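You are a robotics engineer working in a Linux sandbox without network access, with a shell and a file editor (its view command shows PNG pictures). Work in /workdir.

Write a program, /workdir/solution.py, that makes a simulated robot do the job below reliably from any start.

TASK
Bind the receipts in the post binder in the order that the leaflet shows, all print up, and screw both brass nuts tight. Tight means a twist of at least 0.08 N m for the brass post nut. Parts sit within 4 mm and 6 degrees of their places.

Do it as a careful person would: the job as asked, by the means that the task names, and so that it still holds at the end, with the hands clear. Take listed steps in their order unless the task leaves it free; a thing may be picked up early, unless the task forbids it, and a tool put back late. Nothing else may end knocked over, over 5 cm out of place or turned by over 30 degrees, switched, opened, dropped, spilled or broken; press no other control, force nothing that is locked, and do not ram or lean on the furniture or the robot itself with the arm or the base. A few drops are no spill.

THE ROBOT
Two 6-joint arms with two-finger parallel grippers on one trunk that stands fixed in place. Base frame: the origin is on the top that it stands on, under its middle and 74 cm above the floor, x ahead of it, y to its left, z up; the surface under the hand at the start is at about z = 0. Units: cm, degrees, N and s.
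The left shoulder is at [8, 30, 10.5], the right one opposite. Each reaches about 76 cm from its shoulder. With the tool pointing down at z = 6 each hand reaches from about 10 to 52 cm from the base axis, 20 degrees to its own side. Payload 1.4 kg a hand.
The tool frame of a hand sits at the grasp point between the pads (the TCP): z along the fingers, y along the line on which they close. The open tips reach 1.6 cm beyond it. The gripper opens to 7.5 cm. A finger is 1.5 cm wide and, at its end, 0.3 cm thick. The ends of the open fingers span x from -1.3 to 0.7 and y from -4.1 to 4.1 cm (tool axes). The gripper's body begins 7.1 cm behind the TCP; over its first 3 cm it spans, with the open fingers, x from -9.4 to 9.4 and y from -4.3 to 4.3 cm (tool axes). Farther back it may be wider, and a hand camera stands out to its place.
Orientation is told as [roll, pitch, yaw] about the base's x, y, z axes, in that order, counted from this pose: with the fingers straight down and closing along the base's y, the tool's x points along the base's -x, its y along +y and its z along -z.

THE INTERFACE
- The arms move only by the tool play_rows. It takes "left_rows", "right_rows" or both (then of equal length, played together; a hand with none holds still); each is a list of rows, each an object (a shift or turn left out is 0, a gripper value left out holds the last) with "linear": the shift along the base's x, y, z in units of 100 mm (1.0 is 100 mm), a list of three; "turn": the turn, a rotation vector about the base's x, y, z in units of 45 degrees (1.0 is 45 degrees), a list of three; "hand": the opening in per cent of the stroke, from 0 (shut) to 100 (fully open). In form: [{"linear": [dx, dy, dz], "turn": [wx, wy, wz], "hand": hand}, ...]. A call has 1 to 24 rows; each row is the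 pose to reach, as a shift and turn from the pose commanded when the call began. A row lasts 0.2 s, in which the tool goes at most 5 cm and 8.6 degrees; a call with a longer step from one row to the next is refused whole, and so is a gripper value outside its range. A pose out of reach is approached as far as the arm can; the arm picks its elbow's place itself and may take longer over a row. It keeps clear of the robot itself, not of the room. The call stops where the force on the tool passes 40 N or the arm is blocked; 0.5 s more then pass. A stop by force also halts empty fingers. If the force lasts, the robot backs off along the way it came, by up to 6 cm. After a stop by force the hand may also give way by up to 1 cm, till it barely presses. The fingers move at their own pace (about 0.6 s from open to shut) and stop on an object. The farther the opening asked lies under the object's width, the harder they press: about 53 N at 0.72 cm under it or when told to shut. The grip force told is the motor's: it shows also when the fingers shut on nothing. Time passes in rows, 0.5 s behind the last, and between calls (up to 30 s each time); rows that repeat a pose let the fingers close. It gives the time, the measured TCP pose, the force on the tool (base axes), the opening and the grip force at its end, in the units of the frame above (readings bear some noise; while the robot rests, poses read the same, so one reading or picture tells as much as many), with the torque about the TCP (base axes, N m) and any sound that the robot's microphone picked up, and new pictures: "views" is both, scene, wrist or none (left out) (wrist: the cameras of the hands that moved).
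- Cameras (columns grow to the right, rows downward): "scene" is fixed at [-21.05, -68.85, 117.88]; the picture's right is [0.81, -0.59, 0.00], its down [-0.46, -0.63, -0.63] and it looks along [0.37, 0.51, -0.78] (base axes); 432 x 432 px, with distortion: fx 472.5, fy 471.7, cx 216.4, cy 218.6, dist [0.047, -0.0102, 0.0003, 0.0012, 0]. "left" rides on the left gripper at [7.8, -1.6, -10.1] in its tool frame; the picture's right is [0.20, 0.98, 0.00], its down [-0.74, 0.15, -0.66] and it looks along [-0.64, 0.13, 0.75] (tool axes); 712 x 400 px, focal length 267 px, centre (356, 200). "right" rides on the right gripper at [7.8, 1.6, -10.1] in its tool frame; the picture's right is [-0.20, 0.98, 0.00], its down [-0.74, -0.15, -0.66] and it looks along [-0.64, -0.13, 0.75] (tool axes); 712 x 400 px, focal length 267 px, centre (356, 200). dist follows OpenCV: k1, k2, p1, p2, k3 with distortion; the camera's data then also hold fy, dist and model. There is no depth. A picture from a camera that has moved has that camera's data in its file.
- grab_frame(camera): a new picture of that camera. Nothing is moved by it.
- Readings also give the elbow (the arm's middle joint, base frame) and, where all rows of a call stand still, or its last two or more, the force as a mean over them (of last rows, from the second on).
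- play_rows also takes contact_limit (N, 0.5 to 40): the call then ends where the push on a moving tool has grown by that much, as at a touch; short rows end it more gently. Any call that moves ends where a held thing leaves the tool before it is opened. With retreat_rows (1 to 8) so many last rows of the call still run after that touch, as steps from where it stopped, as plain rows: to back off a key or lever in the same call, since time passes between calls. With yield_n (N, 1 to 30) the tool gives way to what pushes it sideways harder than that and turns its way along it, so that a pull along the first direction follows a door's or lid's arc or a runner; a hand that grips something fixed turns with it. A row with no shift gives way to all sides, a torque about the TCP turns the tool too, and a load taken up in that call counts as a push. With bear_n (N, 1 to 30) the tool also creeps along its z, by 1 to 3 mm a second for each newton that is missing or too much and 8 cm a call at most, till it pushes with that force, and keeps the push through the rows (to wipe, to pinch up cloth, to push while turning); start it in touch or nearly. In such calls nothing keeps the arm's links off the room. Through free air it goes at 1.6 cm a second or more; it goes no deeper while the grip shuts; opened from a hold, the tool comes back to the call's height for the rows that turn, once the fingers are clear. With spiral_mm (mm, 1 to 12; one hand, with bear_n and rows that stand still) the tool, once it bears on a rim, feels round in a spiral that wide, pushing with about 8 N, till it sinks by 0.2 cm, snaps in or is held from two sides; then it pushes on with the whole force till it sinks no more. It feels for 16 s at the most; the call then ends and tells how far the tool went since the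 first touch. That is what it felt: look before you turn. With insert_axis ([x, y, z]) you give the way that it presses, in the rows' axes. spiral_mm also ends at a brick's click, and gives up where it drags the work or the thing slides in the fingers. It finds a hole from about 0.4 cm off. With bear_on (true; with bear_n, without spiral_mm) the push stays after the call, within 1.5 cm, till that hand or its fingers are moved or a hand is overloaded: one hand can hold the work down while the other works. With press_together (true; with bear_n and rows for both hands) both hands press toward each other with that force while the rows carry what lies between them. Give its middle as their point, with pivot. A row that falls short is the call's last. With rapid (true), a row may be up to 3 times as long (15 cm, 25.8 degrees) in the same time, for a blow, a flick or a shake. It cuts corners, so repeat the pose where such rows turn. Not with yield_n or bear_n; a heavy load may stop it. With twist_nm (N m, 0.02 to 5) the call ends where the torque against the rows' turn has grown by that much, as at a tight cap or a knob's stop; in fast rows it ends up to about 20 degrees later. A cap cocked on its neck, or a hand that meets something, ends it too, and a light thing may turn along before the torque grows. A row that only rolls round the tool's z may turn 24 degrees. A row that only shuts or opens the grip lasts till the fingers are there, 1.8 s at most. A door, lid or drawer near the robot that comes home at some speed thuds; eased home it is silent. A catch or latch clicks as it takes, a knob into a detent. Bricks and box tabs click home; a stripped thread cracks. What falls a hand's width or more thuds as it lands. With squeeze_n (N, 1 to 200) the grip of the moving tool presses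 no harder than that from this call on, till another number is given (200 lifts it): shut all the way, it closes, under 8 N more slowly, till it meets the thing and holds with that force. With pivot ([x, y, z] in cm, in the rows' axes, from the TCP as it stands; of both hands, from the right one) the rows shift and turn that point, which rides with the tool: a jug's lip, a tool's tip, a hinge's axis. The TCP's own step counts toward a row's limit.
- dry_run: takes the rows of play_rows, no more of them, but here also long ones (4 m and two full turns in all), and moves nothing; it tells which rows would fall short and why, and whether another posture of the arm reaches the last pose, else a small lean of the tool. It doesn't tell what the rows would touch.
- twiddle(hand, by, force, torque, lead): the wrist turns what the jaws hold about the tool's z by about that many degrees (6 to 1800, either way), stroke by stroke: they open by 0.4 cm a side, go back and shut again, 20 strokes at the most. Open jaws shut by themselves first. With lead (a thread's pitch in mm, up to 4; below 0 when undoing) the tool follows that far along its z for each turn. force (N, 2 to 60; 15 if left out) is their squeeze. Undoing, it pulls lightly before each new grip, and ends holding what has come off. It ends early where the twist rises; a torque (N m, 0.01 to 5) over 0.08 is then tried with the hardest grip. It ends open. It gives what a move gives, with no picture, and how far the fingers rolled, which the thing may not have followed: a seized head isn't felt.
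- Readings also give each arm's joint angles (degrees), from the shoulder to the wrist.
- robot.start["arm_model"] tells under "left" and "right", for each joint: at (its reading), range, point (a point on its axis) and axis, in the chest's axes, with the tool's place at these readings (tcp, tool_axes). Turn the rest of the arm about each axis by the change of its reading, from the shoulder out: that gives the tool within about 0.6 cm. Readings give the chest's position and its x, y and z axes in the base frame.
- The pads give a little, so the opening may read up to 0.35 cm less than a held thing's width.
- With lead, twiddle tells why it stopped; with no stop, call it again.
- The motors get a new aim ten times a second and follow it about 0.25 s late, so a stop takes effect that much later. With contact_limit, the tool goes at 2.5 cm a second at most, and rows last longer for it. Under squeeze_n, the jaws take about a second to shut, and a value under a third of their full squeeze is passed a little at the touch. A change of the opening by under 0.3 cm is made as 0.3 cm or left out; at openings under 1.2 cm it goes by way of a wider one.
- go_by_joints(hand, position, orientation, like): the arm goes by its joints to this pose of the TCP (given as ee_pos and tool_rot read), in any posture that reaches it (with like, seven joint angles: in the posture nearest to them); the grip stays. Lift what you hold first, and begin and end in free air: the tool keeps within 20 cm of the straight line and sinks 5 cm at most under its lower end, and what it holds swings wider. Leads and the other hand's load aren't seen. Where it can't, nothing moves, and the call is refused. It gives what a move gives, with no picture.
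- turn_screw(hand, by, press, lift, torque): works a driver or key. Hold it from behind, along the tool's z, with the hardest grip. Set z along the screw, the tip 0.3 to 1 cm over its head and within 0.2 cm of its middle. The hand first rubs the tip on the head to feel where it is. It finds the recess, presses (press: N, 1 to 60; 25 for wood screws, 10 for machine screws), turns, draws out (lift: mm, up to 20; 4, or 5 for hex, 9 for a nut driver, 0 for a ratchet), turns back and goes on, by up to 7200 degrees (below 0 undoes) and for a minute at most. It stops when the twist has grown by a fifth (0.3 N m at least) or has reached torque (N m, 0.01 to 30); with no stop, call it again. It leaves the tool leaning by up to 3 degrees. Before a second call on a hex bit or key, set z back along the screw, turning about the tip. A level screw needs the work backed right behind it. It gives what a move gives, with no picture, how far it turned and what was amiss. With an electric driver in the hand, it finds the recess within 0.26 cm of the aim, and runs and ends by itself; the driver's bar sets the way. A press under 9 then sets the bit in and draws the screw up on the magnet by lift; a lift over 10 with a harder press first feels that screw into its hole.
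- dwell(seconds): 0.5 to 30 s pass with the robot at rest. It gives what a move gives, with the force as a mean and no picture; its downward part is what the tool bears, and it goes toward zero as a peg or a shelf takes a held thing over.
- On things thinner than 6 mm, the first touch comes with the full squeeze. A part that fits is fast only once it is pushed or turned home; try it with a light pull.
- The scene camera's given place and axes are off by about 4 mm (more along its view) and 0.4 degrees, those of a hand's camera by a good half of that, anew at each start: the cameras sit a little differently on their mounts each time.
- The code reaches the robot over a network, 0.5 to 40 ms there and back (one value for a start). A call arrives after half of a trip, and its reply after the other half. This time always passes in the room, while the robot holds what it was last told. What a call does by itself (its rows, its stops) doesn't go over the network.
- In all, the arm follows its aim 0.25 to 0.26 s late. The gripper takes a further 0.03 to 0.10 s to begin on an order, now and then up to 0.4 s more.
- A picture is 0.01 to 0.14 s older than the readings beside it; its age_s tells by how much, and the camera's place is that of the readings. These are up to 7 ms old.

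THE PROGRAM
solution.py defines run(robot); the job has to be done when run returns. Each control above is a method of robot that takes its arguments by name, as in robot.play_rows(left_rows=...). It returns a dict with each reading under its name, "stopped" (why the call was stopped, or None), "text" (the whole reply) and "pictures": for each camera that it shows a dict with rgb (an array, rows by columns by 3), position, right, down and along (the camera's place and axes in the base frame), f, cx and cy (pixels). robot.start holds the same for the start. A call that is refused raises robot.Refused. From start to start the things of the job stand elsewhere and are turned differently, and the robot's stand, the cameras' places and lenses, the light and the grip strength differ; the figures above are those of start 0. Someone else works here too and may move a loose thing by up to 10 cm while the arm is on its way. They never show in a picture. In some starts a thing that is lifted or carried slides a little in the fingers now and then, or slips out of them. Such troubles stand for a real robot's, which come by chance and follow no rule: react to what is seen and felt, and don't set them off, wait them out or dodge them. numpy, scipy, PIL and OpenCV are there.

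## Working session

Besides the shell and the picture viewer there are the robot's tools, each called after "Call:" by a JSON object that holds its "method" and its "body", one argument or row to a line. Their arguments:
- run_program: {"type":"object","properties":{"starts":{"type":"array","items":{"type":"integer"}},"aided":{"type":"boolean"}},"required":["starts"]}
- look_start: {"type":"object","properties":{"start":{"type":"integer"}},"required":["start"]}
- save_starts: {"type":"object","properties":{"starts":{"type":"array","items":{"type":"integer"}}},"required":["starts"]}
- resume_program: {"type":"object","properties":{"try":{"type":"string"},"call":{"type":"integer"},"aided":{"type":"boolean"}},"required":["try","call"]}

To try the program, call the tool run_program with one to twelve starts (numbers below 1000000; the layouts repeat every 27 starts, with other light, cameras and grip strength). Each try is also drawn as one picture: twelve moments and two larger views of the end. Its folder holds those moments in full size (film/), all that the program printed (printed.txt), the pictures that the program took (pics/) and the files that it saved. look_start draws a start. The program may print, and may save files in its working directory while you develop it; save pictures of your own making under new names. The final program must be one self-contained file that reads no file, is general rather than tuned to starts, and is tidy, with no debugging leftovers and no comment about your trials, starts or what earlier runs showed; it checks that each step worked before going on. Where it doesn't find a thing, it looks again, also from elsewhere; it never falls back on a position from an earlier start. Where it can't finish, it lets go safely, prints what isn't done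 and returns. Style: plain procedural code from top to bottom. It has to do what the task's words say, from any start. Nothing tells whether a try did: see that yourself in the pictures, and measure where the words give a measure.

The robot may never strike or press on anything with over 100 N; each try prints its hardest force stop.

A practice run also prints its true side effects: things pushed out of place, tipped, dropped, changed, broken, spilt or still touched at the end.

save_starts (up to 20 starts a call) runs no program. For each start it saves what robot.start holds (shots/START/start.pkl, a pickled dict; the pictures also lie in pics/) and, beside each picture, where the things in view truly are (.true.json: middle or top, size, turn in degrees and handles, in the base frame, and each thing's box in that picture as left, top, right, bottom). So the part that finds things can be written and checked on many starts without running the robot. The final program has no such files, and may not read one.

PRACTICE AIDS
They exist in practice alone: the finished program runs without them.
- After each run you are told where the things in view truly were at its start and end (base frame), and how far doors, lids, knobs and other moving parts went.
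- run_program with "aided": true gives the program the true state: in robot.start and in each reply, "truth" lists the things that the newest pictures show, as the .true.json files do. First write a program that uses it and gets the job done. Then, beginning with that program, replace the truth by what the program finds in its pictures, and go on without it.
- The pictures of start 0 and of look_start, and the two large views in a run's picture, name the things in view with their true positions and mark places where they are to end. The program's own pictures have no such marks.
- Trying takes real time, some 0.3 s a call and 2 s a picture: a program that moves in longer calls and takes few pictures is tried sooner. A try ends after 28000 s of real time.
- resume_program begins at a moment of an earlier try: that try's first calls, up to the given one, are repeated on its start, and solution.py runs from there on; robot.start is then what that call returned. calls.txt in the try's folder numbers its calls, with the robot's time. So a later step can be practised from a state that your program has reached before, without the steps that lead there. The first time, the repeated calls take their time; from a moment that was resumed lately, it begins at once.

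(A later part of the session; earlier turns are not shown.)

```bash
cd /workdir; cat src/d_plan.py
```

```text
# ---------------------------------------------------------------- ways through the room

BOARD_TOP = SHAPES["board"]["size"][2]
CRUISE = 13.5
FINGERS = np.array([(x, y, z) for x in (-1, 0.6) for y in (-3.9, -2, 0, 2, 3.9) for z in (FINGER_END, -2.5)])
PALM = np.array([(x, y, -7.1) for x in (-9.4, -6, -3, 0, 3) for y in (-4.3, 0, 4.3)]
                + [(x, y, z) for x, z in ((9.4, -8.7), (10.8, -10.4), (6.2, -11.5)) for y in (-3.8, 0, 3.8)])
BODY = np.vstack([FINGERS, PALM])
PILLARS = [(6, 30, 7.4, 17), (6, -30, 7.4, 17), (0, 0, 6.0, 200)]  # the robot's own shoulders and trunk: x, y, radius, height


def shoulder_of(hand):
    return np.array([6.0, 30 * SIDE[hand]])


def other_than(hand):
    return "left" if hand == "right" else "right"


def bearing_of(hand, point):
    """The direction of a point from a shoulder, and its distance."""
    x, y = point[:2] - shoulder_of(hand)
    return np.degrees(np.arctan2(y, x)), np.hypot(x, y)


def nearest_hand(point):
    return min(SIDE, key=lambda hand: abs(bearing_of(hand, point)[1] - 24))


def stack_height():
    """The height of what is on the posts, above the board."""
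    return sum(shape_of(name)["size"][2] for name in bound if name not in NUTS)


def footprint(name):
    length, width, height = shape_of(name)["size"]
    ends = (-length / 2, length / 2 + 1.4 * ("card" in name))
    return np.array([(x, y, -height) for x in np.linspace(*ends, 7) for y in (-width / 2, 0, width / 2)])


def gap_to(points, pose, name):
    """How far, seen from above, a set of points, or each of many, is from a thing."""
    shape = shape_of(name)
    local = carry(inverse(pose), points)[..., :2] - [shape["middle"], 0]
    return (np.abs(local) - np.array(shape["size"][:2]) / 2).max(axis=-1).min(axis=-1)


def leaflet_gap(points):
    """How far to the side of the leaflets those of a set of points are that reach behind their faces."""
    x, y, z = np.moveaxis(points, -1, 0)
    aside = y - room["middle"] if "middle" in room else 0 * y
    gaps = np.min([np.abs(aside) - LEAFLET_HALF, aside - RIGHT_END + 6, LEFT_END + 8 - aside], axis=0)
    return np.where(x > LEAFLET_FOOT - 0.5 + z / 2, gaps, np.inf).min(axis=-1)


def is_clear(points, floor=-1.0, margin=0.3, at_binder=False):
    """Whether a set of points, or each of many, keeps off the table, the robot's trunk, the leaflets and the binder."""
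    x, y, z = np.moveaxis(points, -1, 0)
    hit = z < floor
    for middle_x, middle_y, radius, height in PILLARS:
        hit |= (np.hypot(x - middle_x, y - middle_y) < radius) & (z < height)
    if "board" in things and not at_binder:
        along, across, up = np.moveaxis(carry(inverse(things["board"]), points), -1, 0)
        hit |= (np.abs(along - 0.7) < 7.3 + margin) & (np.abs(across) < 2.8 + margin) & (up < stack_height() + 1)
        hit |= (np.hypot(np.abs(along) - 4, across - 1.7) < 1.7 + margin) & (up < POST_TOP + 0.3)
    return ~hit.any(axis=-1) & (leaflet_gap(points) > margin - 1)


def shoulder_gap(hand, tools):
    """For a tool pose, or for each of many, how much room the gripper's body and its camera have beside the arm's own foot."""
    way = carry_each(tools, [(-4.4, 0, -5.2), (10.2, 0, -9.1)]) - [5.8, 30 * SIDE[hand], 0]
    return (np.linalg.norm(np.maximum(np.abs(way) - [0, 2.1, 8.6], 0), axis=-1) - [13.9, 6.9]).min(axis=-1)


def leaned(hand, pose):
    """The pose, with the fingers tilted away from the shoulder as far as it takes to reach it; or None."""
    outward = bearing_of(hand, pose[:3, 3])[0]
    for lean in range(0, 42, 2):
        tilted = turn(z=outward) @ turn(y=-lean) @ turn(z=-outward) @ pose
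        tilted[:3, 3] = pose[:3, 3]
        if leeway(joints_for(hand, tilted)) > 1.5:
            return tilted
    return None


def raised(hand, q, height, furthest):
    """Joint readings for the tool at this height above where it is at q, drawn in as far as need be."""
    pose = forward(hand, q + arms[hand]["offset"])
    outward = pose[:2, 3] - shoulder_of(hand)
    radius = np.linalg.norm(outward)
    for inward in np.arange(max(radius - furthest, 0), 45, 2.0):
        higher = leaned(hand, shift(*-outward / radius * inward, max(height - pose[2, 3], 0)) @ pose)
        if higher is not None and np.linalg.norm(turn_of(higher @ inverse(pose))) < 5 + inward:
            return joints_for(hand, higher)
    return q


def travel(hand, pose, opening=None):
    """Takes the tool to a pose in free air, by the lowest way that keeps it and what it holds clear of things."""
    arm = arms[hand]
    first, last = arm["q"], reach(hand, pose)
    points = BODY if arm["holds"] is None else np.vstack([BODY, carry(arm["grasped"], footprint(arm["holds"]))])
    up, down = (raised(hand, q, CRUISE, 99) for q in (first, last))
    out, back = (raised(hand, q, CRUISE + 1, 30) for q in (first, last))
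    ways = []
    for stops in ([], [down], [up], [up, down], [up, out, back, down]):
        corners = [first, *stops, last]
        path = [q for a, b in zip(corners, corners[1:]) if np.abs(a - b).max() > 0.01 for q in joint_line(hand, a, b)]
        ways.append((sum(not is_clear(carry(forward(hand, q + arm["offset"]), points), floor=2.8, margin=2.5) for q in path[1:-2]), path))
    if not follow(hand, min(ways, key=lambda way: way[0])[1], opening):
        raise Trouble("a move was stopped")


def facing(hand, bearing, radius, height, lean=0):
    """The pose with the tool at this bearing and distance from the shoulder."""
    return shift(*shoulder_of(hand), height) @ turn(z=bearing) @ shift(x=radius) @ turn(y=-lean) @ DOWN


def make_way_for(hand):
    """Moves the other arm aside."""
    other = other_than(hand)
    beside = SIDE[other] * room.get("middle", 0) + 25
    aside = leaned(other, facing(other, SIDE[other] * np.clip(np.degrees(np.arctan2(beside, 19)), 0, 70), 19, 13))
    if np.linalg.norm((tool_pose(other) - aside)[:3, 3]) > 5:
        travel(other, aside)


def look_at(hand, point, height=1.0):
    """Takes a picture from where a point at this height shows best: just short of the shut fingers, or else beside them."""
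    bearing, choices = bearing_of(hand, point)[0], []
    for swing, radius in [(0, radius) for radius in range(16, 56, 2)] + [(-30, 16), (30, 16)]:
        pose = leaned(hand, facing(hand, bearing + swing, radius, 12.5 + height / 5, -10 * (radius < 18)))
        if pose is not None and ((swing, radius) == (0, 16) or is_clear(carry(shift(x=2) @ pose, BODY), margin=2.5)):
            _, down, along = carry(inverse(pose @ arms[hand]["mount"]), [*point[:2], height])
            miss = abs(np.degrees(np.arctan2(down, along)) + 19)
            choices.append((9 + miss / 5 if swing else miss, pose))
    make_way_for(hand)
    travel(hand, min(choices, key=lambda choice: choice[0])[1], opening=0)
    return look(hand)


def likely_place(name):
    """Where to look first: where a thing was lost, else on its side of the binder."""
    aside = 0 if name in ("board", "strip") else -24 if kind_of(name) in ("bundle", "nut") else 28
    return room["lost at"].get(name, np.array([36, room.get("middle", 0) + aside]))


def survey(wanted, most=30):
    """Looks over the table, at the most promising places first, until it is known where these things are."""
    visited = []
    for _ in range(most):
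        sought = [name for name in missing() if name in wanted]
        if not sought:
            return
        kinds = [kind_of(name) for name in sought]
        hints = [pose[:2, 3] for kind, pose in room["hints"] if kind in kinds
                 and all(gap_to(pose[None, :3, 3], place, name) > 0.5 for name, place in things.items())]
        grid = [np.array([x, room.get("middle", 0) + y]) for x in (15, 30, 45, 58) for y in range(-45, 46, 15)]
        places = [(place, 0) for place in grid] + [(place, 25) for place in hints]
        places += [(room["lost at"][name], 40) for name in sought if name in room["lost at"]]
        choices = []
        for place, promise in places:
            gaps = np.linalg.norm(np.reshape(visited, (-1, 2)) - place, axis=1)
            if in_work_area(place) and not (gaps < 5).any():
                far = min(np.linalg.norm(place - likely_place(name)) for name in sought)
                choices.append((0.7 * far + np.maximum(24 - gaps, 0).sum() - promise, place))
        if not choices:
            return
        visited.append(min(choices, key=lambda choice: choice[0])[1])
        room["hints"] = [hint for hint in room["hints"] if np.linalg.norm(hint[1][:2, 3] - visited[-1]) > 5]
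        take_stock(look_at(nearest_hand(visited[-1]), visited[-1]))


# ---------------------------------------------------------------- choosing a grip

LEANS = (0, 8, 16, 24, 32, 38, 42, -10, -20)
RELAY = 16  # what laying a thing down on its way costs, in the units of strain


def opening_for(name):
    return min(shape_of(name)["size"][1] + 2.4, 7.5)


def grip_on(name, spin, lean, along=0.0):
    """The tool's pose in a thing's frame.  It leans about the line on which the fingers close."""
    depth = shape_of(name)["depth"] - (0 if name in NUTS else 0.75 * abs(np.sin(np.radians(lean))))
    return shift(along, 0, -depth) @ turn(z=spin) @ turn(y=-lean) @ DOWN @ shift(-FINGER_MIDDLE, 0, -FINGER_END)


def spins_for(name):
    """The ways round in which the hand can take a thing, as far as they differ."""
    return (0, 180) if len(shape_of(name)["spins"]) == 1 else (0,)


def alike(name, poses):
    """For a pose, or for each of many, the poses in which a thing looks the same."""
    return poses[..., None, :, :] @ np.array([turn(z=spin) for spin in shape_of(name)["spins"]])


def strain(hand, name, poses, grip, lifts=(0, 3), at_binder=False, least=3.0):
    """How awkward a thing is to hold with this grip at each of these poses and so far above them; infinite if it can't be."""
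    tools = poses @ grip
    room_left = np.min([leeway(joints_for(hand, shift(z=lift) @ tools)) for lift in lifts], axis=0)
    beside = shoulder_gap(hand, tools)
    cost = 60 / np.clip(room_left, 1, 20) + np.abs(joints_for(hand, tools)[..., 5]) / 50 + 12 * np.maximum(3.5 - beside, 0)
    reach_out = opening_for(name) / 2 + 0.3
    body = carry_each(tools, np.vstack([PALM, FINGERS * [1, reach_out / 3.9, 1]]))
    possible = (room_left > least) & (beside > 0) & is_clear(body, at_binder=at_binder)
    cost += 6 * np.maximum(3.5 - leaflet_gap(body), 0)
    if not at_binder:
        tips = carry_each(tools, [(x, y, FINGER_END) for x in (-1, 0.6) for y in (-reach_out, reach_out)])
        gap = np.min([gap_to(tips, things[other], other) for other in things if other != name], axis=0)
        cost += 60 * np.clip(0.6 - gap, 0, 1) + 8 * np.maximum(3.5 - body[..., :len(PALM), 2].min(axis=-1), 0)
    return np.where(possible, cost, np.inf)


def easiest(hand, name, pose, grip, **options):
    """The least strain of a grip among the poses that are like this one, and that pose."""
    poses = alike(name, pose)
    costs = strain(hand, name, poses, grip, **options)
    return costs.min(), poses[costs.argmin()]


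def setbacks(name, hand, grip):
    """What it costs that a grip has failed before."""
    return 12 * sum(failed[:2] == (name, hand) and np.allclose(failed[2], grip) for failed in room["failed"])


def seat_of(name):
    """A thing's pose in the binder's frame when it has gone down the posts; a nut's when it starts on its stud."""
    if name in NUTS:
        return shift(*POSTS[NUTS.index(name)]) @ shift(z=POST_TOP - BOARD_TOP + 0.85)
    return shift(0, 1.7 * (name == "strip"), stack_height() + shape_of(name)["size"][2])


def rise_to_tips(name):
    """How far above its seat a thing is when it touches the tips of the studs."""
    return POST_TOP - BOARD_TOP + shape_of(name)["size"][2] - seat_of(name)[2, 3]


def grips_for_binder(name):
    """The grips with which a hand can put a thing on the posts: cost, hand, grip and the thing's pose on the binder."""
    choices = []
    for hand in SIDE:
        binder = arms[hand].get("binder", things["board"])
        for spin in spins_for(name):
            for lean in LEANS:
                grip = grip_on(name, spin, lean)
                cost, pose = easiest(hand, name, binder @ seat_of(name), grip, lifts=(0.3, rise_to_tips(name) + 1.6), at_binder=True, least=4)
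                if cost < np.inf:
                    choices.append((cost + abs(lean) / 2 + lean ** 2 / 40 + setbacks(name, hand, grip), hand, grip, inverse(binder) @ pose))
    return sorted(choices, key=lambda choice: choice[0])


def grips_for_moving(name):
    """The grips with which a hand can lift a thing from where it lies: cost, hand and grip.  A far one may be taken askew."""
    length, width, _ = shape_of(name)["size"]
    alongs = (0,) if name in NUTS else np.array([0, -0.2, 0.2, -0.37, 0.37]) * length
    for skews in (0,), (-12, 12) if width > 5 else ():
        choices = []
        for hand, spin in itertools.product(SIDE, spins_for(name)):
            grips = [(abs(lean) / 3 + 2 * abs(along) + abs(skew) / 2, grip_on(name, spin + skew, lean, along))
                     for lean, along, skew in itertools.product(LEANS, alongs, skews)]
            grips = [(cost + easiest(hand, name, things[name], grip)[0] + setbacks(name, hand, grip), hand, grip) for cost, grip in grips]
            choices += [choice for choice in sorted(grips, key=lambda choice: choice[0])[:4] if choice[0] < np.inf]
        if choices:
            break
    return choices


def free_spots(name, near):
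    """Poses on the bare table where a thing could be laid down, and for each the cost of its narrowness and its distance from a point."""
    others = [(pose, other) for other, pose in things.items() if other != name] + [(pose, "cover") for pose in room["rests"].values()]
    others += [(shift(*point), NUTS[0]) for point in room["clutter"]]
    yaws = range(0, 360 // len(shape_of(name)["spins"]), 20)
    spots = np.array([shift(x, room["middle"] + y, shape_of(name)["size"][2]) for x in range(12, 51, 2) for y in range(-48, 21, 2)])
    spots = (spots[:, None] @ np.array([turn(z=yaw) for yaw in yaws])).reshape(-1, 4, 4)
    points = carry_each(spots, footprint(name))
    gap = np.min([gap_to(points, *other) for other in others], axis=0)
    free = is_clear(points) & (gap > 1.4) & (points[..., 0].min(axis=-1) > 9) & (points[..., 0].max(axis=-1) < LEAFLET_FOOT - 2)
    return spots[free], 4 * np.maximum(4.5 - gap[free], 0) + 0.1 * np.linalg.norm(spots[free, :2, 3] - near, axis=1)


def clutter_at(view, name, spot):
    """The points on and round a spot for a thing at which the picture shows something else than the table or that thing."""
    length, width, height = shape_of(name)["size"]
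    ahead = length / 2 + 1.4 * ("card" in name)
    points = carry(spot, [(x, y, 0.8 - height) for x in np.arange(-length / 2 - 0.6, ahead + 0.7, 0.4)
                          for y in np.arange(-width / 2 - 0.8, width / 2 + 0.9, 0.4)])
    at = pixels(view, points)[None]
    taken = np.max([sample(likeness(view, colour), at)[0] for colour in [*HUES, "brass"]], axis=0) > 0.75
    return points[taken & (sample(view["clear"], at)[0] > 0.99) & (gap_to(points[:, None], things[name], name) > 2.5)]


def plan_relay(name, binder_grips):
    """The cost, hand, grip and spot with which to move a thing on its way to the binder.  The cost is infinite if there is none."""
    spots, narrowness = free_spots(name, things[name][:2, 3])

    def holding(hand, grip, least):
        return strain(hand, name, alike(name, spots), grip, least=least)

    onward = narrowness + np.min([cost + holding(hand, grip, 6).min(axis=1) for cost, hand, grip, _ in binder_grips[:5]], axis=0)
    plain = [holding(hand, grip_on(name, spin, lean), 6).min(axis=1) for hand in SIDE for spin in spins_for(name) for lean in (0, 16)]
    again = np.min([costs + (costs + onward).min(initial=np.inf) for costs in plain], axis=0)
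    onward = np.minimum(onward, narrowness + again + RELAY)
    best = (np.inf, None, None, None)
    for cost, hand, grip in grips_for_moving(name) if len(spots) else []:
        costs = cost + holding(hand, grip, 4) + onward[:, None] + RELAY
        best = min(best, (costs.min(), hand, grip, alike(name, spots).reshape(-1, 4, 4)[costs.argmin()]), key=lambda plan: plan[0])
    return best


def plan_binding(name, binder_grips):
    """The cost, hand, grip and seat with which to put a thing straight on the posts."""
    plans = [(cost + easiest(hand, name, things[name], grip)[0], hand, grip, seat) for cost, hand, grip, seat in binder_grips]
    return min(plans, key=lambda plan: plan[0])
```

```bash
cd /workdir; sed -n 1,300p src/e_task.py
```

```text
# ---------------------------------------------------------------- picking up and laying down

def over(hand, tool, height):
    """The pose so far above this one, leaning if it has to."""
    pose = leaned(hand, shift(z=height) @ tool)
    if pose is None:
        raise Trouble("a pose is out of reach")
    return pose


def ahead_of(hand, pose):
    """The pose a little higher from which the approach to this one begins."""
    return forward(hand, reach(hand, pose) - RUN_UP * [0, 1, 0.5, 0, 0, 0] + arms[hand]["offset"])


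def locate(hand, name):
    """Looks at a thing from well above, and notes its pose."""
    seen = find_again(look_at(hand, things[name][:3, 3]), name, 14)
    if seen is None:
        lose(name, things[name])
        raise Trouble("it is not where it was")
    things[name] = seen


def close_in(hand, name, grip):
    """Goes over a thing and looks until its pose is known from near by.  Gives the tool's pose on it."""
    moved = np.inf
    for _ in range(5):
        cost, pose = easiest(hand, name, things[name], grip, least=1)
        if cost == np.inf:
            raise Trouble("another grip is needed")
        if moved < 1.3:
            return pose @ grip
        above = over(hand, pose @ grip, 4.5)
        travel(hand, ahead_of(hand, above), opening_for(name))
        approach(hand, reach(hand, above), learn=0.7)
        seen = find_again(look(hand), name, 8)
        note("close", name, seen, things[name])
        if seen is None:
            locate(hand, name)
            travel(hand, ahead_of(hand, above), opening_for(name))
        else:
            things[name] = seen
        moved = np.linalg.norm((things[name] - pose)[:3, 3])
    raise Trouble("its place is not clear")


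def has_hold(hand, name):
    """Whether the fingers press, and are as far apart as they are on this thing."""
    width = shape_of(name)["size"][1]
    return width - 0.5 < arms[hand]["width"] < width * 1.15 + 0.1 and arms[hand]["squeeze"] > 5


def pick(hand, name, grip):
    """Takes a thing with this grip and lifts it a little."""
    arm = arms[hand]
    room["trying"] = (name, hand, grip)
    tool = close_in(hand, name, grip)
    pose = tool @ inverse(grip)
    held_off = max(shape_of(name)["depth"] - pose[2, 3], 0)  # by the table, at a thin thing that lies on it
    bias = arm["bias"]
    for _ in range(3):
        approach(hand, reach(hand, tool), learn=0 if held_off else 0.4)
        too_high = (tool_pose(hand) - tool)[2, 3] - held_off
        if -0.19 - held_off < too_high < 0.1:
            break
    if too_high > 0.4:
        note("gripped", name, tool, hand)
        arm["bias"] = bias
        raise Trouble("the fingers do not get down beside it")
    set_fingers(hand, 0)
    note("gripped", name, tool, hand)
    if not has_hold(hand, name):
        raise Trouble("the fingers missed it")
    arm["holds"], arm["grasped"], arm["took at"] = name, inverse(tool_pose(hand)) @ pose, tool_pose(hand)
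    room["moved"].add(name)
    lose(name, pose)
    slide(hand, over(hand, tool, 4.5))
    see_held(hand)


def see_held(hand):
    """Measures how the held thing sits in the fingers, where it may have slid.  Gives the view, or None if that does not tell."""
    arm = arms[hand]
    name = arm["holds"]
    if not has_hold(hand, name):
        raise Trouble("it slipped out of the fingers")
    view, expected, fits = look(hand), tool_pose(hand) @ arm["grasped"], []
    spread = [0.3, 0.3, 0.3, 2, 2, 0.1] if name in NUTS else [1, 0.3, 0.35, 2, 4, 3]
    for slid in (0, -0.3, 0.3) if name in NUTS else (0, -0.9, 0.9, -1.8, 1.8):
        fits.append(fit(view, shape_of(name), expected @ shift(x=slid), spread))
        if fits[-1]["agree"] > 0.9:
            break
    found = max(fits, key=lambda one: one["agree"])
    if name == "strip":
        holes = find_rounds(view, found["pose"], shape_of(name)["holes"], [(0, 0.33)], 2.0)
        found = fit(view, shape_of(name), expected, spread, (4,), holes) if len(holes) == 2 else found
    note("held", name, found, expected)
    if found["agree"] < 0.6:
        return None
    arm["grasped"] = inverse(tool_pose(hand)) @ found["pose"]
    return view


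def fingertip_depth(hand):
    """How far the fingertips reach below the bottom of what they hold, if they do."""
    arm = arms[hand]
    tips = carry(inverse(arm["grasped"]), [(-0.95, 0, FINGER_END), (0.55, 0, FINGER_END)])
    return max(-tips[:, 2].min() - shape_of(arm["holds"])["size"][2], 0)


def lay_down(hand, tool):
    """Takes the tool to a pose at which what it holds lies on the table or on a rest, and lets go."""
    arm = arms[hand]
    name, above = arm["holds"], over(hand, tool, 4.5)
    travel(hand, above)
    if not has_hold(hand, name):
        raise Trouble("it slipped out of the fingers")
    approach(hand, reach(hand, tool), learn=0)
    set_fingers(hand, opening_for(name))
    pose = tool @ arm["grasped"]
    arm["holds"], things[name] = None, levelled(pose, min(lying_heights(kind_of(name)), key=lambda top: abs(top + 0.3 - pose[2, 3])))
    slide(hand, above)


def relay(name, hand, grip, spot):
    """Moves a thing to a spot from which it is easier to take, if a look at that spot shows it to be bare."""
    view, points = look_at(hand, spot[:3, 3]), carry(spot, footprint(name))
    take_stock(view)
    for other in [other for other in things if other != "board" and gap_to(points, things[other], other) < 4]:
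        seen = find_again(view, other, 3)
        things[other] = things[other] if seen is None else seen
    clutter = clutter_at(view, name, spot)
    note("relay", name, hand, grip, spot, len(clutter))
    if len(clutter) > 8:
        room["clutter"] += list(clutter[::8])
        return
    pick(hand, name, grip)
    room["clutter"].append(spot[:3, 3])
    lay_down(hand, shift(z=fingertip_depth(hand)) @ spot @ inverse(arms[hand]["grasped"]))
    room["clutter"].clear()


def draw_in(name):
    """Draws a thing that lies too far off for any grip nearer, with the shut fingers behind it."""
    hand = nearest_hand(things[name][:3, 3])
    locate(hand, name)
    pose, (length, width, _) = things[name], shape_of(name)["size"]
    away = np.sign(pose[:2, 1] @ (pose[:2, 3] - shoulder_of(hand)))
    way, hooks = shift(*pose[:3, 1] * away * -10), []
    for along, lean in itertools.product(np.linspace(-0.38, 0.38, 5) * length, range(0, 44, 2)):
        behind = carry(pose, [along, away * (width / 2 + 2.4), 0])
        hook = facing(hand, *bearing_of(hand, behind), 0.75 * np.sin(np.radians(lean)), lean) @ shift(-FINGER_MIDDLE, 0, -FINGER_END)
        body = carry(hook, np.vstack([FINGERS * [1, 0.2, 1], PALM]))
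        if leeway(joints_for(hand, shift(z=2) @ hook)) > 1 and is_clear(body, floor=-3):
            hooks.append((lean + 2 * abs(along) + 10 * max(4 - leaflet_gap(body), 0), hook))
    if not hooks:
        raise Trouble("it is out of reach")
    hook = min(hooks, key=lambda choice: choice[0])[1]
    note("draw in", name, hook, way)
    travel(hand, over(hand, hook, 4), opening=0)
    lose(name, way @ pose)
    slide(hand, shift(z=-0.2) @ hook, step=0.8)
    slide(hand, way @ shift(z=-0.2) @ hook, step=0.7)
    slide(hand, shift(*pose[:3, 1] * away * 2) @ way @ shift(z=4) @ hook)


# ---------------------------------------------------------------- the binder

HOVER = 0.6  # the gap between a thing and the studs before it is dipped onto them
STUD_MIDDLES = POSTS + [0, 0, POST_TOP - BOARD_TOP - 0.4]
STUD_RINGS = [(-0.45, 0.25), (0.3, 0.25), (0.4, 0.17)]  # a stud's radius at heights above its middle
CAPTURE = 0.055  # about how far off a hole may be and still go down its post
DRIFT = 0.07  # how far a dip takes the tool towards the shoulder


def behind(view, shape, pose):
    """The view without the part that a thing at this pose hides."""
    length, width, height = shape["size"]
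    corners = [(x * (length / 2 + 0.3), y * (width / 2 + 0.3), z) for x in (-1, 1) for y in (-1, 1) for z in (0.2, -height)]
    border = cv2.convexHull(np.int32(np.clip(pixels(view, carry(pose, corners)), -999, 1999)))
    return dict(view, clear=cv2.fillConvexPoly(view["clear"].copy(), border, 0))


def see_top(view, guess, names):
    """The binder's pose and the studs that show, if the picture shows the topmost sheet of these things on the posts; else None."""
    sheets = [name for name in names if kind_of(name) not in METAL_KINDS]
    top = sheets[-1] if sheets else "board"
    shape, height = shape_of(top), sum(shape_of(name)["size"][2] for name in sheets)
    expected, spread = levelled(guess, BOARD_TOP + height), [1, 1, 0.6, 2, 2, 5]
    for rough in [expected] + candidates(view, shape, expected[2, 3], expected[:3, 3], 13, 2):
        if abs(wrap(yaw_of(rough) - yaw_of(guess))) > 90:
            rough = turned_round(shape, rough)
        open_view = behind(view, SHAPES["strip"], rough @ shift(0, 1.7, 0.5)) if "strip" in names else view
        found = fit_closely(open_view, shape, rough, spread, (0, -0.35, 0.35))
        bare = [middle for middle, nut in zip(STUD_MIDDLES, NUTS) if nut not in names]
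        studs = find_rounds(view, found["pose"] @ shift(z=-height), bare, STUD_RINGS, 0.7)
        if top == "board":
            found = fit(view, shape, rough, spread, anchors=studs)
        note("top", top, found, expected)
        if not shows_colour(open_view, shape, found["pose"]):
            continue
        if found["agree"] < 0.7 or found["seen"] < 0.3 or "bundle" in top and name_for(view, "bundle", found) not in (top, None):
            continue
        if learn_offsets(view, found, BOARD_TOP + height):
            return levelled(found["pose"], found["pose"][2, 3] - height), studs
    return None, []


def see_binder(view, guess, names):
    """The binder's exact pose, if the picture shows it with these things on the posts; else None."""
    binder, studs = see_top(view, guess, names)
    if binder is None or not studs and NUTS[1] not in names:
        return None
    if studs:
        middles, seen = map(np.array, zip(*studs))
        step = solve(lambda trial: 2 * (pixels(view, carry(binder @ nudge(trial), middles)) - seen).ravel(), np.zeros(6),
                     [0.2, 0.2, 0.1, 0.01, 0.01, 1.0 if len(studs) == 2 else 0.2], scale=5)[0]
        note("studs", "", (seen - pixels(view, carry(binder, middles))).ravel(), step[[0, 1, 2, 5]])
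        binder = binder @ nudge(step)
    if "strip" in names:
        expected = binder @ shift(0, 1.7, sum(shape_of(name)["size"][2] for name in STACK))
        found = fit(view, dict(SHAPES["strip"], holes=[]), expected, [0.1, 0.1, 0.1, 1, 1, 1], (3,))
        note("top", "strip", found, expected)
        if found["agree"] < 0.4 or names[-1] in NUTS and see_nut(view, binder, names[-1]) is None:
            return None
    return binder


def see_nut(view, binder, name):
    """The pose of a nut on its post, or None if the picture shows none there."""
    post = binder @ shift(*POSTS[NUTS.index(name)])
    heights = np.linspace(stack_height() + 1.3, seat_of(name)[2, 3] + 0.4, 4)
    fits = [fit(view, SHAPES["nut"], post @ shift(z=z), [0.15, 0.15, 0.3, 1, 1, 0.1], (4,)) for z in heights]
    found = max(fits, key=lambda one: one["agree"])
    note("top", name, found, post)
    return found["pose"] if found["agree"] > 0.6 else None


def keep_station(hand, binder):
    """Notes the binder's pose together with the arm's corrections, which hold best round there."""
    arm = arms[hand]
    arm["binder"] = things["board"] = binder
    arm["station"] = {key: arm[key] for key in ("offset", "doubt", "seen_at", "bias")}


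def find_binder(hand, names):
    """The binder's rough pose, sought from well above and from several sides; None unless it bears just these things."""
    for aside in (0, -8, 8):
        view = look_at(hand, things["board"][:3, 3] + [0, aside, 0], BOARD_TOP + stack_height())
        arms[hand]["doubt"] = arms[hand]["doubt"] + np.eye(6) * 0.3 ** 2
        binder = see_top(view, things["board"], names)[0]
        if binder is not None:
            return binder
    return None


def measure_binder(hand, tool, opening, names):
    """Measures the binder with the empty hand at this pose in the binder's frame.  False unless it bears just these things."""
    arm = arms[hand]
    make_way_for(hand)
    arm.update(arm.get("station", {}))
    binder = arm["binder"] if "binder" in arm and apart(arm["binder"], things["board"]) < 3.5 else None
    for _ in range(4):
        binder = find_binder(hand, names) if binder is None else binder
        if binder is None:
            return False
        pose = over(hand, binder @ tool, 0)
        travel(hand, ahead_of(hand, pose), opening)
        approach(hand, reach(hand, pose))
        seen = see_binder(look(hand), binder, names)
        if seen is not None:
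            keep_station(hand, seen)
            if np.linalg.norm((seen - binder)[:3, 3]) < 1.0:
                return True
        binder = seen
    return False


def sunk_below(hand, pose):
    """How far below this pose the held thing is."""
    return (pose - tool_pose(hand) @ arms[hand]["grasped"])[2, 3]


def press_past_shoulders(hand, touching):
    """Presses a thing that is on the studs harder and harder, until it slips over the shoulders of the posts."""
    name, first = arms[hand]["holds"], sunk_below(hand, touching)
    for depth in (1.2, 2.5):
        dip(hand, depth)
        note("press", name, depth, sunk_below(hand, touching))
        if sunk_below(hand, touching) - first > min(0.8, rise_to_tips(name) - 1.0):
            return True
    return name == "strip"


def is_threaded(hand, touching):
    """Whether the studs show above the held thing's holes.  A nut has to have stopped at the thread."""
    arm = arms[hand]
```

```bash
cd /workdir; sed -n 301,570p src/e_task.py; cat dev.py r1.py mk nt ed.py
```

```text
    view = see_held(hand)
    if arm["holds"] in NUTS:
        return sunk_below(hand, touching) < 0.8
    studs = carry(tool_pose(hand) @ arm["grasped"], shape_of(arm["holds"])["holes"])
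    studs[:, 2] = carry(arm["binder"], STUD_MIDDLES)[:, 2]
    return view is not None and len(find_rounds(view, np.eye(4), studs, STUD_RINGS, 0.7, least=0.35)) > 0


def thread(hand, seat):
    """Gets the held thing's holes over the studs, trying about until it sinks."""
    arm = arms[hand]
    name = arm["holds"]
    arm.update(arm["station"])
    touching = arm["binder"] @ seat @ shift(z=rise_to_tips(name))
    holes = np.zeros((1, 3)) if name in NUTS else shape_of(name)["holes"]
    travel(hand, over(hand, touching @ inverse(arm["grasped"]), HOVER + 1.7))
    # The belief tells for each of the errors how likely it is that the thing has to be aimed that far off.
    steps = np.arange(-0.45, 0.46, 0.03)
    errors = np.array([(x, y) for x in steps for y in steps])
    expected = arm.setdefault("aim off", DRIFT * turn(z=bearing_of(hand, touching[:3, 3])[0])[:2, 0])

    def nearness(offset, spread):
        return np.exp(-((errors - offset) ** 2).sum(axis=1) / (2 * spread ** 2))

    belief = nearness(expected, 0.06) + 0.03 * nearness(expected, 0.18)
    for _ in range(7):
        if see_held(hand) is None:
            raise Trouble("it is not to be seen in the fingers")
        chances = np.array([belief @ nearness(error, CAPTURE) for error in errors])
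        q = reach(hand, shift(*errors[chances.argmax()]) @ touching @ inverse(arm["grasped"]))
        for _ in range(4):
            approach(hand, q - shoulder_turn(hand, q, HOVER), learn=0.4)
            gap = (tool_pose(hand) @ arm["grasped"] - touching)[2, 3]
            landing = forward(hand, arm["q"] + arm["offset"] + shoulder_turn(hand, arm["q"], gap)) @ arm["grasped"]
            offset = (carry(landing, holes) - carry(touching, holes))[:, :2].mean(axis=0)
            if gap > 0.2 and belief @ nearness(offset, CAPTURE) > 0.55 * chances.max():
                break
        dip(hand, gap + 1.0)
        on_studs = sunk_below(hand, touching) > (0.3 if name in NUTS else 0.5)
        note("dip", name, offset, expected, gap, sunk_below(hand, touching), hand)
        if on_studs and (name in NUTS or press_past_shoulders(hand, touching)):
            if not is_threaded(hand, touching):
                raise Trouble("it went down beside the posts")
            arm["aim off"] = 0.65 * expected + 0.35 * offset
            return
        belief = belief * (1 - 0.75 * nearness(offset, CAPTURE)) * (1 if on_studs else 1 - 0.8 * nearness(offset, 0.12))
        dip(hand, -sunk_below(hand, touching) - HOVER - 0.8)
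    raise Trouble("the holes do not find the studs")


def lower(hand, seat):
    """Carries the held thing down the posts, lets go and rises again."""
    arm = arms[hand]
    name, depth = arm["holds"], fingertip_depth(hand)
    tool = arm["binder"] @ seat @ shift(z=depth + 0.2 if depth > 0 else -0.1) @ inverse(arm["grasped"])
    depth_of_posts = -carry(inverse(tool) @ arm["binder"], POSTS + [0, 0, POST_TOP - BOARD_TOP])[:, 2].min()
    if name not in NUTS:
        slide(hand, shift(z=max(depth_of_posts - 6.5, 0)) @ tool, step=0.8)
    note("lowered", name, tool)
    set_fingers(hand, opening_for(name))
    arm["holds"] = None
    lose(name, arm["binder"])
    slide(hand, over(hand, tool, rise_to_tips(name) + HOVER + 0.8))


def press_down(hand, name):
    """Pushes a thing that may have stuck on the posts down to its seat, with the shut fingers between them."""
    grip = grip_on(name, 90, 0) @ shift(z=-shape_of(name)["depth"])
    poses = arms[hand]["binder"] @ shift(0, 1.7, seat_of(name)[2, 3]) @ np.array([turn(), turn(z=180)])
    tool = max(poses @ grip, key=lambda pose: leeway(joints_for(hand, pose)))
    above = over(hand, tool, rise_to_tips(name) + 1.5)
    travel(hand, above, opening=0)
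    slide(hand, over(hand, tool, 0), step=0.6)
    dip(hand, 2.5)
    slide(hand, above)


def viewpoint_for(name, grip, seat):
    return seat @ shift(z=rise_to_tips(name) + HOVER + 0.8) @ grip


def is_seated(name, hand, grip, seat):
    """Whether a thing that was let go at the binder is in its place there.  If it is not, it is pushed down once."""
    if measure_binder(hand, viewpoint_for(name, grip, seat), opening_for(name), bound + [name]):
        return True
    if name in NUTS or room.pop("let go", None) != name:
        return False
    press_down(hand, name)
    return is_seated(name, hand, grip, seat)


def bind(name):
    """Takes a thing one step towards its place on the posts."""
    grips = grips_for_binder(name)
    if not grips:
        raise Trouble("the binder is out of reach")
    if name not in things and name in room["moved"] and np.linalg.norm(likely_place(name) - things["board"][:2, 3]) < 7:
        room["trying"] = (name, *grips[0][1:3])
        if is_seated(name, *grips[0][1:]):
            bound.append(name)
            return
    survey([name])
    if name not in things:
        raise Trouble("it is not to be found")
    cost, hand, grip, seat = plan_binding(name, grips)
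    plan = plan_relay(name, grips) if cost > grips[0][0] + RELAY + 9 else (np.inf,)
    if plan[0] < cost:
        relay(name, *plan[1:])
    elif cost == np.inf:
        draw_in(name)
    else:
        note("plan", name, hand, grip, seat)
        room["trying"] = (name, hand, grip)
        if not measure_binder(hand, viewpoint_for(name, grip, seat), opening_for(name), bound):
            raise Trouble("the binder is not to be seen")
        pick(hand, name, grip)
        thread(hand, seat)
        lower(hand, seat)
        room["let go"] = name
        binder = see_binder(look(hand), arms[hand]["binder"], bound + [name])
        if binder is not None:
            keep_station(hand, binder)
            bound.append(name)


# ---------------------------------------------------------------- the nuts

PITCH = 0.08
# The squeeze in N and the twist in N m with which a nut is run down, and with which it is tightened.
# The second twist is about twice what counts as tight, and less than it takes to turn the binder.
RUNNING, TIGHTENING = (20, 0.08), (27, 0.15)


def plan_strokes(name):
    """The hand and the grip that turn a nut furthest at a stroke, and the nut's yaws through that stroke."""
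    yaws, plans = np.arange(360, -360, -6), []
    for hand, lean in itertools.product(SIDE, (0, 16, 32)):
        centre, grip = (arms[hand].get("binder", things["board"]) @ seat_of(name))[:3, 3], grip_on(name, 0, lean)
        costs = strain(hand, name, np.array([lying(*centre, yaw) for yaw in yaws]), grip, lifts=(-0.5, 2), at_binder=True, least=4)
        for run in np.split(np.arange(len(yaws)), np.flatnonzero(np.isinf(costs))):
            if len(run) > 5:
                plans.append((costs[run[1:]].mean() - len(run) + lean + setbacks(name, hand, grip) / 3, hand, grip, yaws[run[1:]]))
    if not plans:
        raise Trouble("it is out of reach")
    return min(plans, key=lambda plan: plan[0])[1:]


def centre_on_nut(hand, grip, centre, yaw):
    """Brings the open fingers round a nut on its post, by looking at it.  Gives the middle of its top."""
    approach(hand, reach(hand, lying(*centre, yaw) @ grip), learn=0.4)
    found = fit(look(hand), SHAPES["nut"], shift(*centre), [0.4, 0.4, 0.3, 1, 1, 0.1], (8, 5))
    note("top", "first nut", found, shift(*centre))
    if found["agree"] < 0.5:
        raise Trouble("it is not to be seen on its post")
    tool = lying(*found["pose"][:3, 3], yaw) @ grip
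    for _ in range(3):
        if np.abs(tool_pose(hand) - tool)[:3, 3].max() > 0.2:
            approach(hand, reach(hand, tool), learn=0.4)
    return found["pose"][:3, 3]


def tighten(name):
    """Screws a nut down stroke by stroke, until it has twice stood firm against a slow and short last stroke."""
    hand, grip, yaws = plan_strokes(name)
    arm, room["trying"] = arms[hand], (name, hand, grip)
    seat = seat_of(name) @ turn(z=np.median(yaws) - yaw_of(things["board"]))
    if not measure_binder(hand, viewpoint_for(name, grip, seat), opening_for(name), bound):
        if measure_binder(hand, viewpoint_for(name, grip, seat), opening_for(name), bound[:-1]):
            bound.pop()
        raise Trouble("it is not to be seen on its post")
    centre = (arm["binder"] @ seat_of(name))[:3, 3]
    travel(hand, lying(*centre, yaws[0]) @ shift(z=2) @ grip, 5.0)
    stops = 0
    for _ in range(3600 // (6 * len(yaws)) + 5):
        squeeze, twist = TIGHTENING if stops else RUNNING
        centre = centre_on_nut(hand, grip, centre, yaws[0])
        set_fingers(hand, 0, squeeze)
        if not has_hold(hand, name):
            raise Trouble("the fingers missed it")
        turned = -np.arange(2, 22, 2) if stops else yaws[1:] - yaws[0]
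        stroke = [reach(hand, lying(*centre, yaws[0] + angle) @ shift(z=PITCH * angle / 360) @ grip) for angle in turned]
        follow(hand, stroke, twist_nm=twist)
        stops = stops + 1 if "torque" in arm["stopped by"] else 0
        note("stroke", name, hand, stops, centre, stroke)
        set_fingers(hand, 5.0)
        if stops == 3:
            tight.append(name)
            return slide(hand, over(hand, tool_pose(hand), 3.5))
        reached = np.abs(np.array(stroke) - arm["q"]).sum(axis=1).argmin()
        follow(hand, [reach(hand, lying(*centre, yaws[0] + angle) @ shift(z=0.3) @ grip) for angle in turned[reached::-1]])
    raise Trouble("it does not get tight")


# ---------------------------------------------------------------- the job

def recover():
    """After trouble: lifts the hands clear, and puts what a hand still holds back where it took it."""
    room["failed"].append(room.pop("trying", (None,) * 3))
    for hand, arm in arms.items():
        name = arm["holds"]
        if name is not None and not has_hold(hand, name):
            lose(name, tool_pose(hand))
            arm["holds"] = name = None
        if name is None and arm["width"] > 0.5:
            set_fingers(hand, min(arm["width"] + 1.7, 7.5))
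        at_posts = not is_clear(carry(tool_pose(hand), BODY) - [0, 0, 1], floor=-3)
        slide(hand, over(hand, tool_pose(hand), max((12 if at_posts else 7) - tool_pose(hand)[2, 3], 0)))
        if name is not None:
            lay_down(hand, shift(z=0.1) @ arm["took at"])


def prepare(robot):
    start_arms(robot)
    room.update({"moved": set(), "rests": {}, "clutter": [], "lost at": {}, "hints": [], "failed": []})
    for hand in SIDE:
        learn_mount(hand, robot.start["pictures"][hand])
        take_stock(make_view(hand, robot.start["pictures"][hand]))


def stand_ready():
    for hand in SIDE:
        slide(hand, leaned(hand, shift(z=3) @ tool_pose(hand)))
        travel(hand, forward(hand, raised(hand, arms[hand]["q"], CRUISE + 1, 19) + arms[hand]["offset"]))


def attempt(step, *arguments):
    """Takes a step.  If it goes wrong, says so and brings the hands back into order."""
    try:
        step(*arguments)
        room.pop("trying", None)
    except (Trouble, room["robot"].Refused) as trouble:
        print(*arguments, "-", trouble)
        note("TROUBLE", *arguments[:1] or [""], str(trouble))
        for _ in range(3):
            try:
                return recover()
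            except (Trouble, room["robot"].Refused) as further:
                print("while clearing up -", further)
                note("TROUBLE", "recover", str(further))


def withdraw():
    """Takes both hands well clear of the binder."""
    for hand in SIDE:
        make_way_for(other_than(hand))


def run(robot):
    prepare(robot)
    attempt(stand_ready)
    for _ in range(3):
        attempt(survey, ["board"])
    if "board" in things:
        attempt(survey, missing(), 16)
        for name in STACK + NUTS:
            for _ in range(12):
                if name not in (tight if name in NUTS else bound):
                    note("checkpoint", name)
                    attempt(tighten if name in bound else bind, name)
            if name not in bound:
                break
    attempt(withdraw)
    undone = [name + " is not on the posts" for name in STACK + NUTS if name not in bound]
    undone += [name + " is not tight" for name in NUTS if name in bound and name not in tight]
    print("Not done: " + "; ".join(undone) if undone else "The receipts are bound and both nuts are tight.")


# ---- DEV
import pickle, time, traceback, json
FIRST = {}
np.set_printoptions(precision=2, suppress=True, linewidth=200)
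TRUTH = {}
LOG = []
T0 = time.time()
LIMIT = 3600
class Enough(Exception): pass
class Spy:
    def __init__(s, r):
        s.r = r; s.Refused = r.Refused; s.start = r.start; s.n = 0; s.note(r.start); s.last = r.start
    def note(s, reply):
        for t in reply.get('truth') or []:
            if 'nut' not in t['name']: TRUTH[t['name']] = t
        for t in reply.get('truth') or []:
            key = (t['name'], len([k for k in FIRST if k[0] == t['name'] and np.linalg.norm(np.subtract(FIRST[k]['centre'], t['centre'])) > 1]) if 'nut' in t['name'] else 0)
            if key not in FIRST and not room.get('moved'): FIRST[key] = t; json.dump(list(FIRST.values()), open('layout.json', 'w'))
        if reply.get('truth'):
            TRUTH['nuts'] = [t for t in reply['truth'] if 'nut' in t['name']]
    def __getattr__(s, name):
        def call(**k):
            if time.time() - T0 > LIMIT: raise Enough()
            reply = getattr(s.r, name)(**k); s.n += 1; s.note(reply)
            if name not in ('grab_frame', 'dry_run'): s.last = reply
            extra = [l for l in reply['text'].split('\n') if not l.startswith(('left_', 'right_', 'chest', 'time_s', 'stops so far')) and 'joints allow' not in l]
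            if name not in ('grab_frame', 'dry_run') and (extra or reply['stopped']) and 'torque grew' not in reply['text']: say('   !!', name, reply['stopped'], extra)
            return reply
        return call
OUT = open('notes.txt', 'w')
def say(*a):
    R = room.get('robot'); print('[%d %.0fs]' % (R.n, R.last['time_s']) if R else '', *a, file=OUT, flush=True)
_look = look
def look(hand):
    import sys
    v = _look(hand); a = arms[hand]
    LOG.append(dict(n=room['robot'].n, hand=hand, q=v['q'], offset=a['offset'].copy(), doubt=a['doubt'].copy(), width=a['width'], tag=sys._getframe(1).f_code.co_name, truth=dict(TRUTH),
                    things=dict(things), bound=list(bound), holds=a['holds'], grasped=a.get('grasped'), binder=a.get('binder'), mount=a['mount']))
    if len(LOG) % 10 == 0: pickle.dump(LOG, open('log.pkl', 'wb'))
    return v
def tname(name):
    return {'board': 'binder back board', 'cover': 'binder front cover', 'strip': 'steel clamp strip'}.get(name, name.replace(' card', ' tab card').replace(' bundle', ' banded receipt bundle'))
def show(name):
    if 'nut' in name: return ' '.join(f"N{t['centre']} y{t['yaw']} t{t['tilt']} z{t['foot_top_z']}" for t in TRUTH.get('nuts', []))
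    t = TRUTH.get(tname(name)); return f"T{t['centre'][:2]} y{t['yaw']} t{t['tilt']} z{t['foot_top_z']}" if t else ''
def pp(p): return f"{p[:3,3]} {turn_of(p @ DOWN if p[2,2] < 0 else p)}"
def force(hand):
    r = room['robot'].last; return f"F {r[hand+'_ft_force']} T {r[hand+'_torque']} w {r[hand+'_gripper_width']} g {r[hand+'_grasp_force']}"
def note(tag, name, *a):
    if tag in ('top', 'held'):
        e = inverse(a[1]) @ a[0]['pose']; say(tag, name, 'ag %.2f seen %.2f' % (a[0]['agree'], a[0]['seen']), 'd', pp(e), show(name), show('board') if tag == 'top' and name != 'board' else '')
    elif tag in ('plan', 'relay'):
        g = a[1]; say('==', tag, name, a[0], 'flip' if g[0, 0] > 0 else 'straight', 'lean %.0f' % np.degrees(np.arcsin(g[0, 2] * -np.sign(g[0, 0]))), 'along %.0f' % g[0, 3], pp(a[2]), 'from', pp(things[name]), *a[3:])
    elif tag == 'dip':
        say(tag, a[0], 'exp', a[1], 'gap %.2f sunk %.2f' % a[2:4], force(a[4]) if name in NUTS + ['strip'] else '')
    elif tag == 'checkpoint': checkpoint()
    elif tag == 'stroke':
        h = a[0]; q = arms[h]['q']; say(tag, a[1], 'z %.2f' % a[2][2], 'at', np.abs(np.array(a[3]) - q).sum(axis=1).argmin() + 1, 'of', len(a[3]), force(h), show('board'))
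    elif tag == 'close':
        say(tag, name, None if a[0] is None else pp(inverse(a[1]) @ a[0]), show(name))
    elif tag == 'gripped':
        say(tag, (tool_pose(a[1]) - a[0])[:3, 3], force(a[1]))
    elif tag == 'lowered':
        h = [h for h in arms if arms[h]['holds']][0]; say(tag, (tool_pose(h) - a[0])[:3, 3], force(h))
    else: say(tag, name, *[pp(x) if getattr(x, 'shape', 0) == (4, 4) else np.round(x, 2) if not isinstance(x, str) else x for x in a])
def checkpoint():
    pickle.dump((arms, things, bound, tight, {k: v for k, v in room.items() if k != 'robot'}), open('state_%d.pkl' % room['robot'].n, 'wb'))
def restore(robot, run, n):
    start_arms(Spy(robot)); room['robot'].n = n
    a, t, b, ti, r = pickle.load(open(f'/workdir/runs/{run}/state_{n}.pkl', 'rb')); arms.update(a); things.update(t); bound[:] = b; tight[:] = ti; room.update(r)
_run = run
def run(robot):
    t0 = time.time()
    try: _run(Spy(robot))
    except Exception: say(traceback.format_exc()); raise
    finally:
        pickle.dump(LOG, open('log.pkl', 'wb')); say('end %.0f s' % (time.time() - t0), 'cpu %.0f' % time.process_time(), len(bound), len(tight))
#!/bin/bash
cd /workdir; cat src/[a-e]_*.py dev.py "$@" > solution.py; python3 -m py_compile solution.py
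#!/bin/bash
# nt RUN lo hi [maxlines]: notes between calls
grep -v "None \['stops so far" /workdir/runs/$1*/notes.txt | awk -v lo=$2 -v hi=$3 '{n=substr($1,2)+0; if(n>=lo&&n<=hi) print}' | sed 's/ [0-9]*s\]/]/; s/  */ /g' | cut -c1-${5:-170} | head -${4:-40}
def edit(p,pairs):
    p='/workdir/src/'+p if '/' not in p and p[1]=='_' else p
    s=open(p).read()
    for a,b in pairs:
        assert s.count(a)==1,(p,s.count(a),a[:70])
        s=s.replace(a,b)
    open(p,'w').write(s)
def between(p,a,b,new):
    p='/workdir/src/'+p
    s=open(p).read();i=s.index(a);j=s.index(b,i);open(p,'w').write(s[:i]+new+s[j:])
```

```bash
cd /workdir; echo 57; ./nt 031_start57 405 424 30 200; echo 71; ./nt 031_start71 432 452 30 200
```

```text
57
[406] close cover [ 0.21 0.09 -0.03] [ 0. 0. -0.33] T[46.1, 44.5] y-2.0 t0 z[1.3, 1.8]
[410] gripped [ 0.08 -0. 0.13] F [-0.2, 1.5, 4.7] T [-0.22, -0.06, -0.07] w 5.49 g 60.2
[412] held cover ag 0.88 seen 0.85 d [-0.01 0. -0. ] [ 0.01 -0.07 -0.4 ] T[45.9, 44.5] y-2.0 t0 z[5.5, 6.1] 
[414] held cover ag 0.94 seen 0.85 d [ 0.01 -0.01 0.03] [0.3 0.17 0.15] T[32.2, 7.9] y-90.0 t1 z[10.1, 10.8] 
[416] dip [ 0.03 -0.13] exp [ 0.12 -0.14] gap 0.49 sunk 0.80 
[417] press cover 1.2 0.88
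[418] !! play_rows stopped in row 6 (left hand): the force on the tool passed its limit at 40 N (the readings are from after the stop); the commanded pose is now the measured one ['stopped in row 6 (l
[418] TROUBLE cover a move was stopped
71
[432] held cover ag 0.96 seen 0.83 d [-0.04 -0.02 -0.1 ] [-1.04 -0.29 -0.14] T[30.3, 20.6] y-20.0 t0 z[4.5, 5.1] 
[435] held cover ag 0.83 seen 0.84 d [-0.03 -0. 0.03] [-0.34 0.08 -0.06] T[32.6, 37.9] y-90.0 t1 z[10.4, 11.0] 
[439] dip [0.11 0.04] exp [0.08 0.01] gap 0.62 sunk 0.02 
[441] held cover ag 0.86 seen 0.83 d [ 0.04 -0. -0.02] [0.51 0.52 0.07] T[32.7, 38.2] y-90.0 t4 z[9.2, 10.4] 
[443] dip [ 0.06 -0.04] exp [0.08 0.01] gap 0.54 sunk 0.76 
[444] press cover 1.2 0.83
[445] press cover 2.5 0.87
[446] !! play_rows stopped in row 1 (left hand): the force on the tool passed its limit at 40 N (the readings are from after the stop); the commanded pose is now the measured one ['stopped in row 1 (l
[446] TROUBLE cover a move was stopped
```

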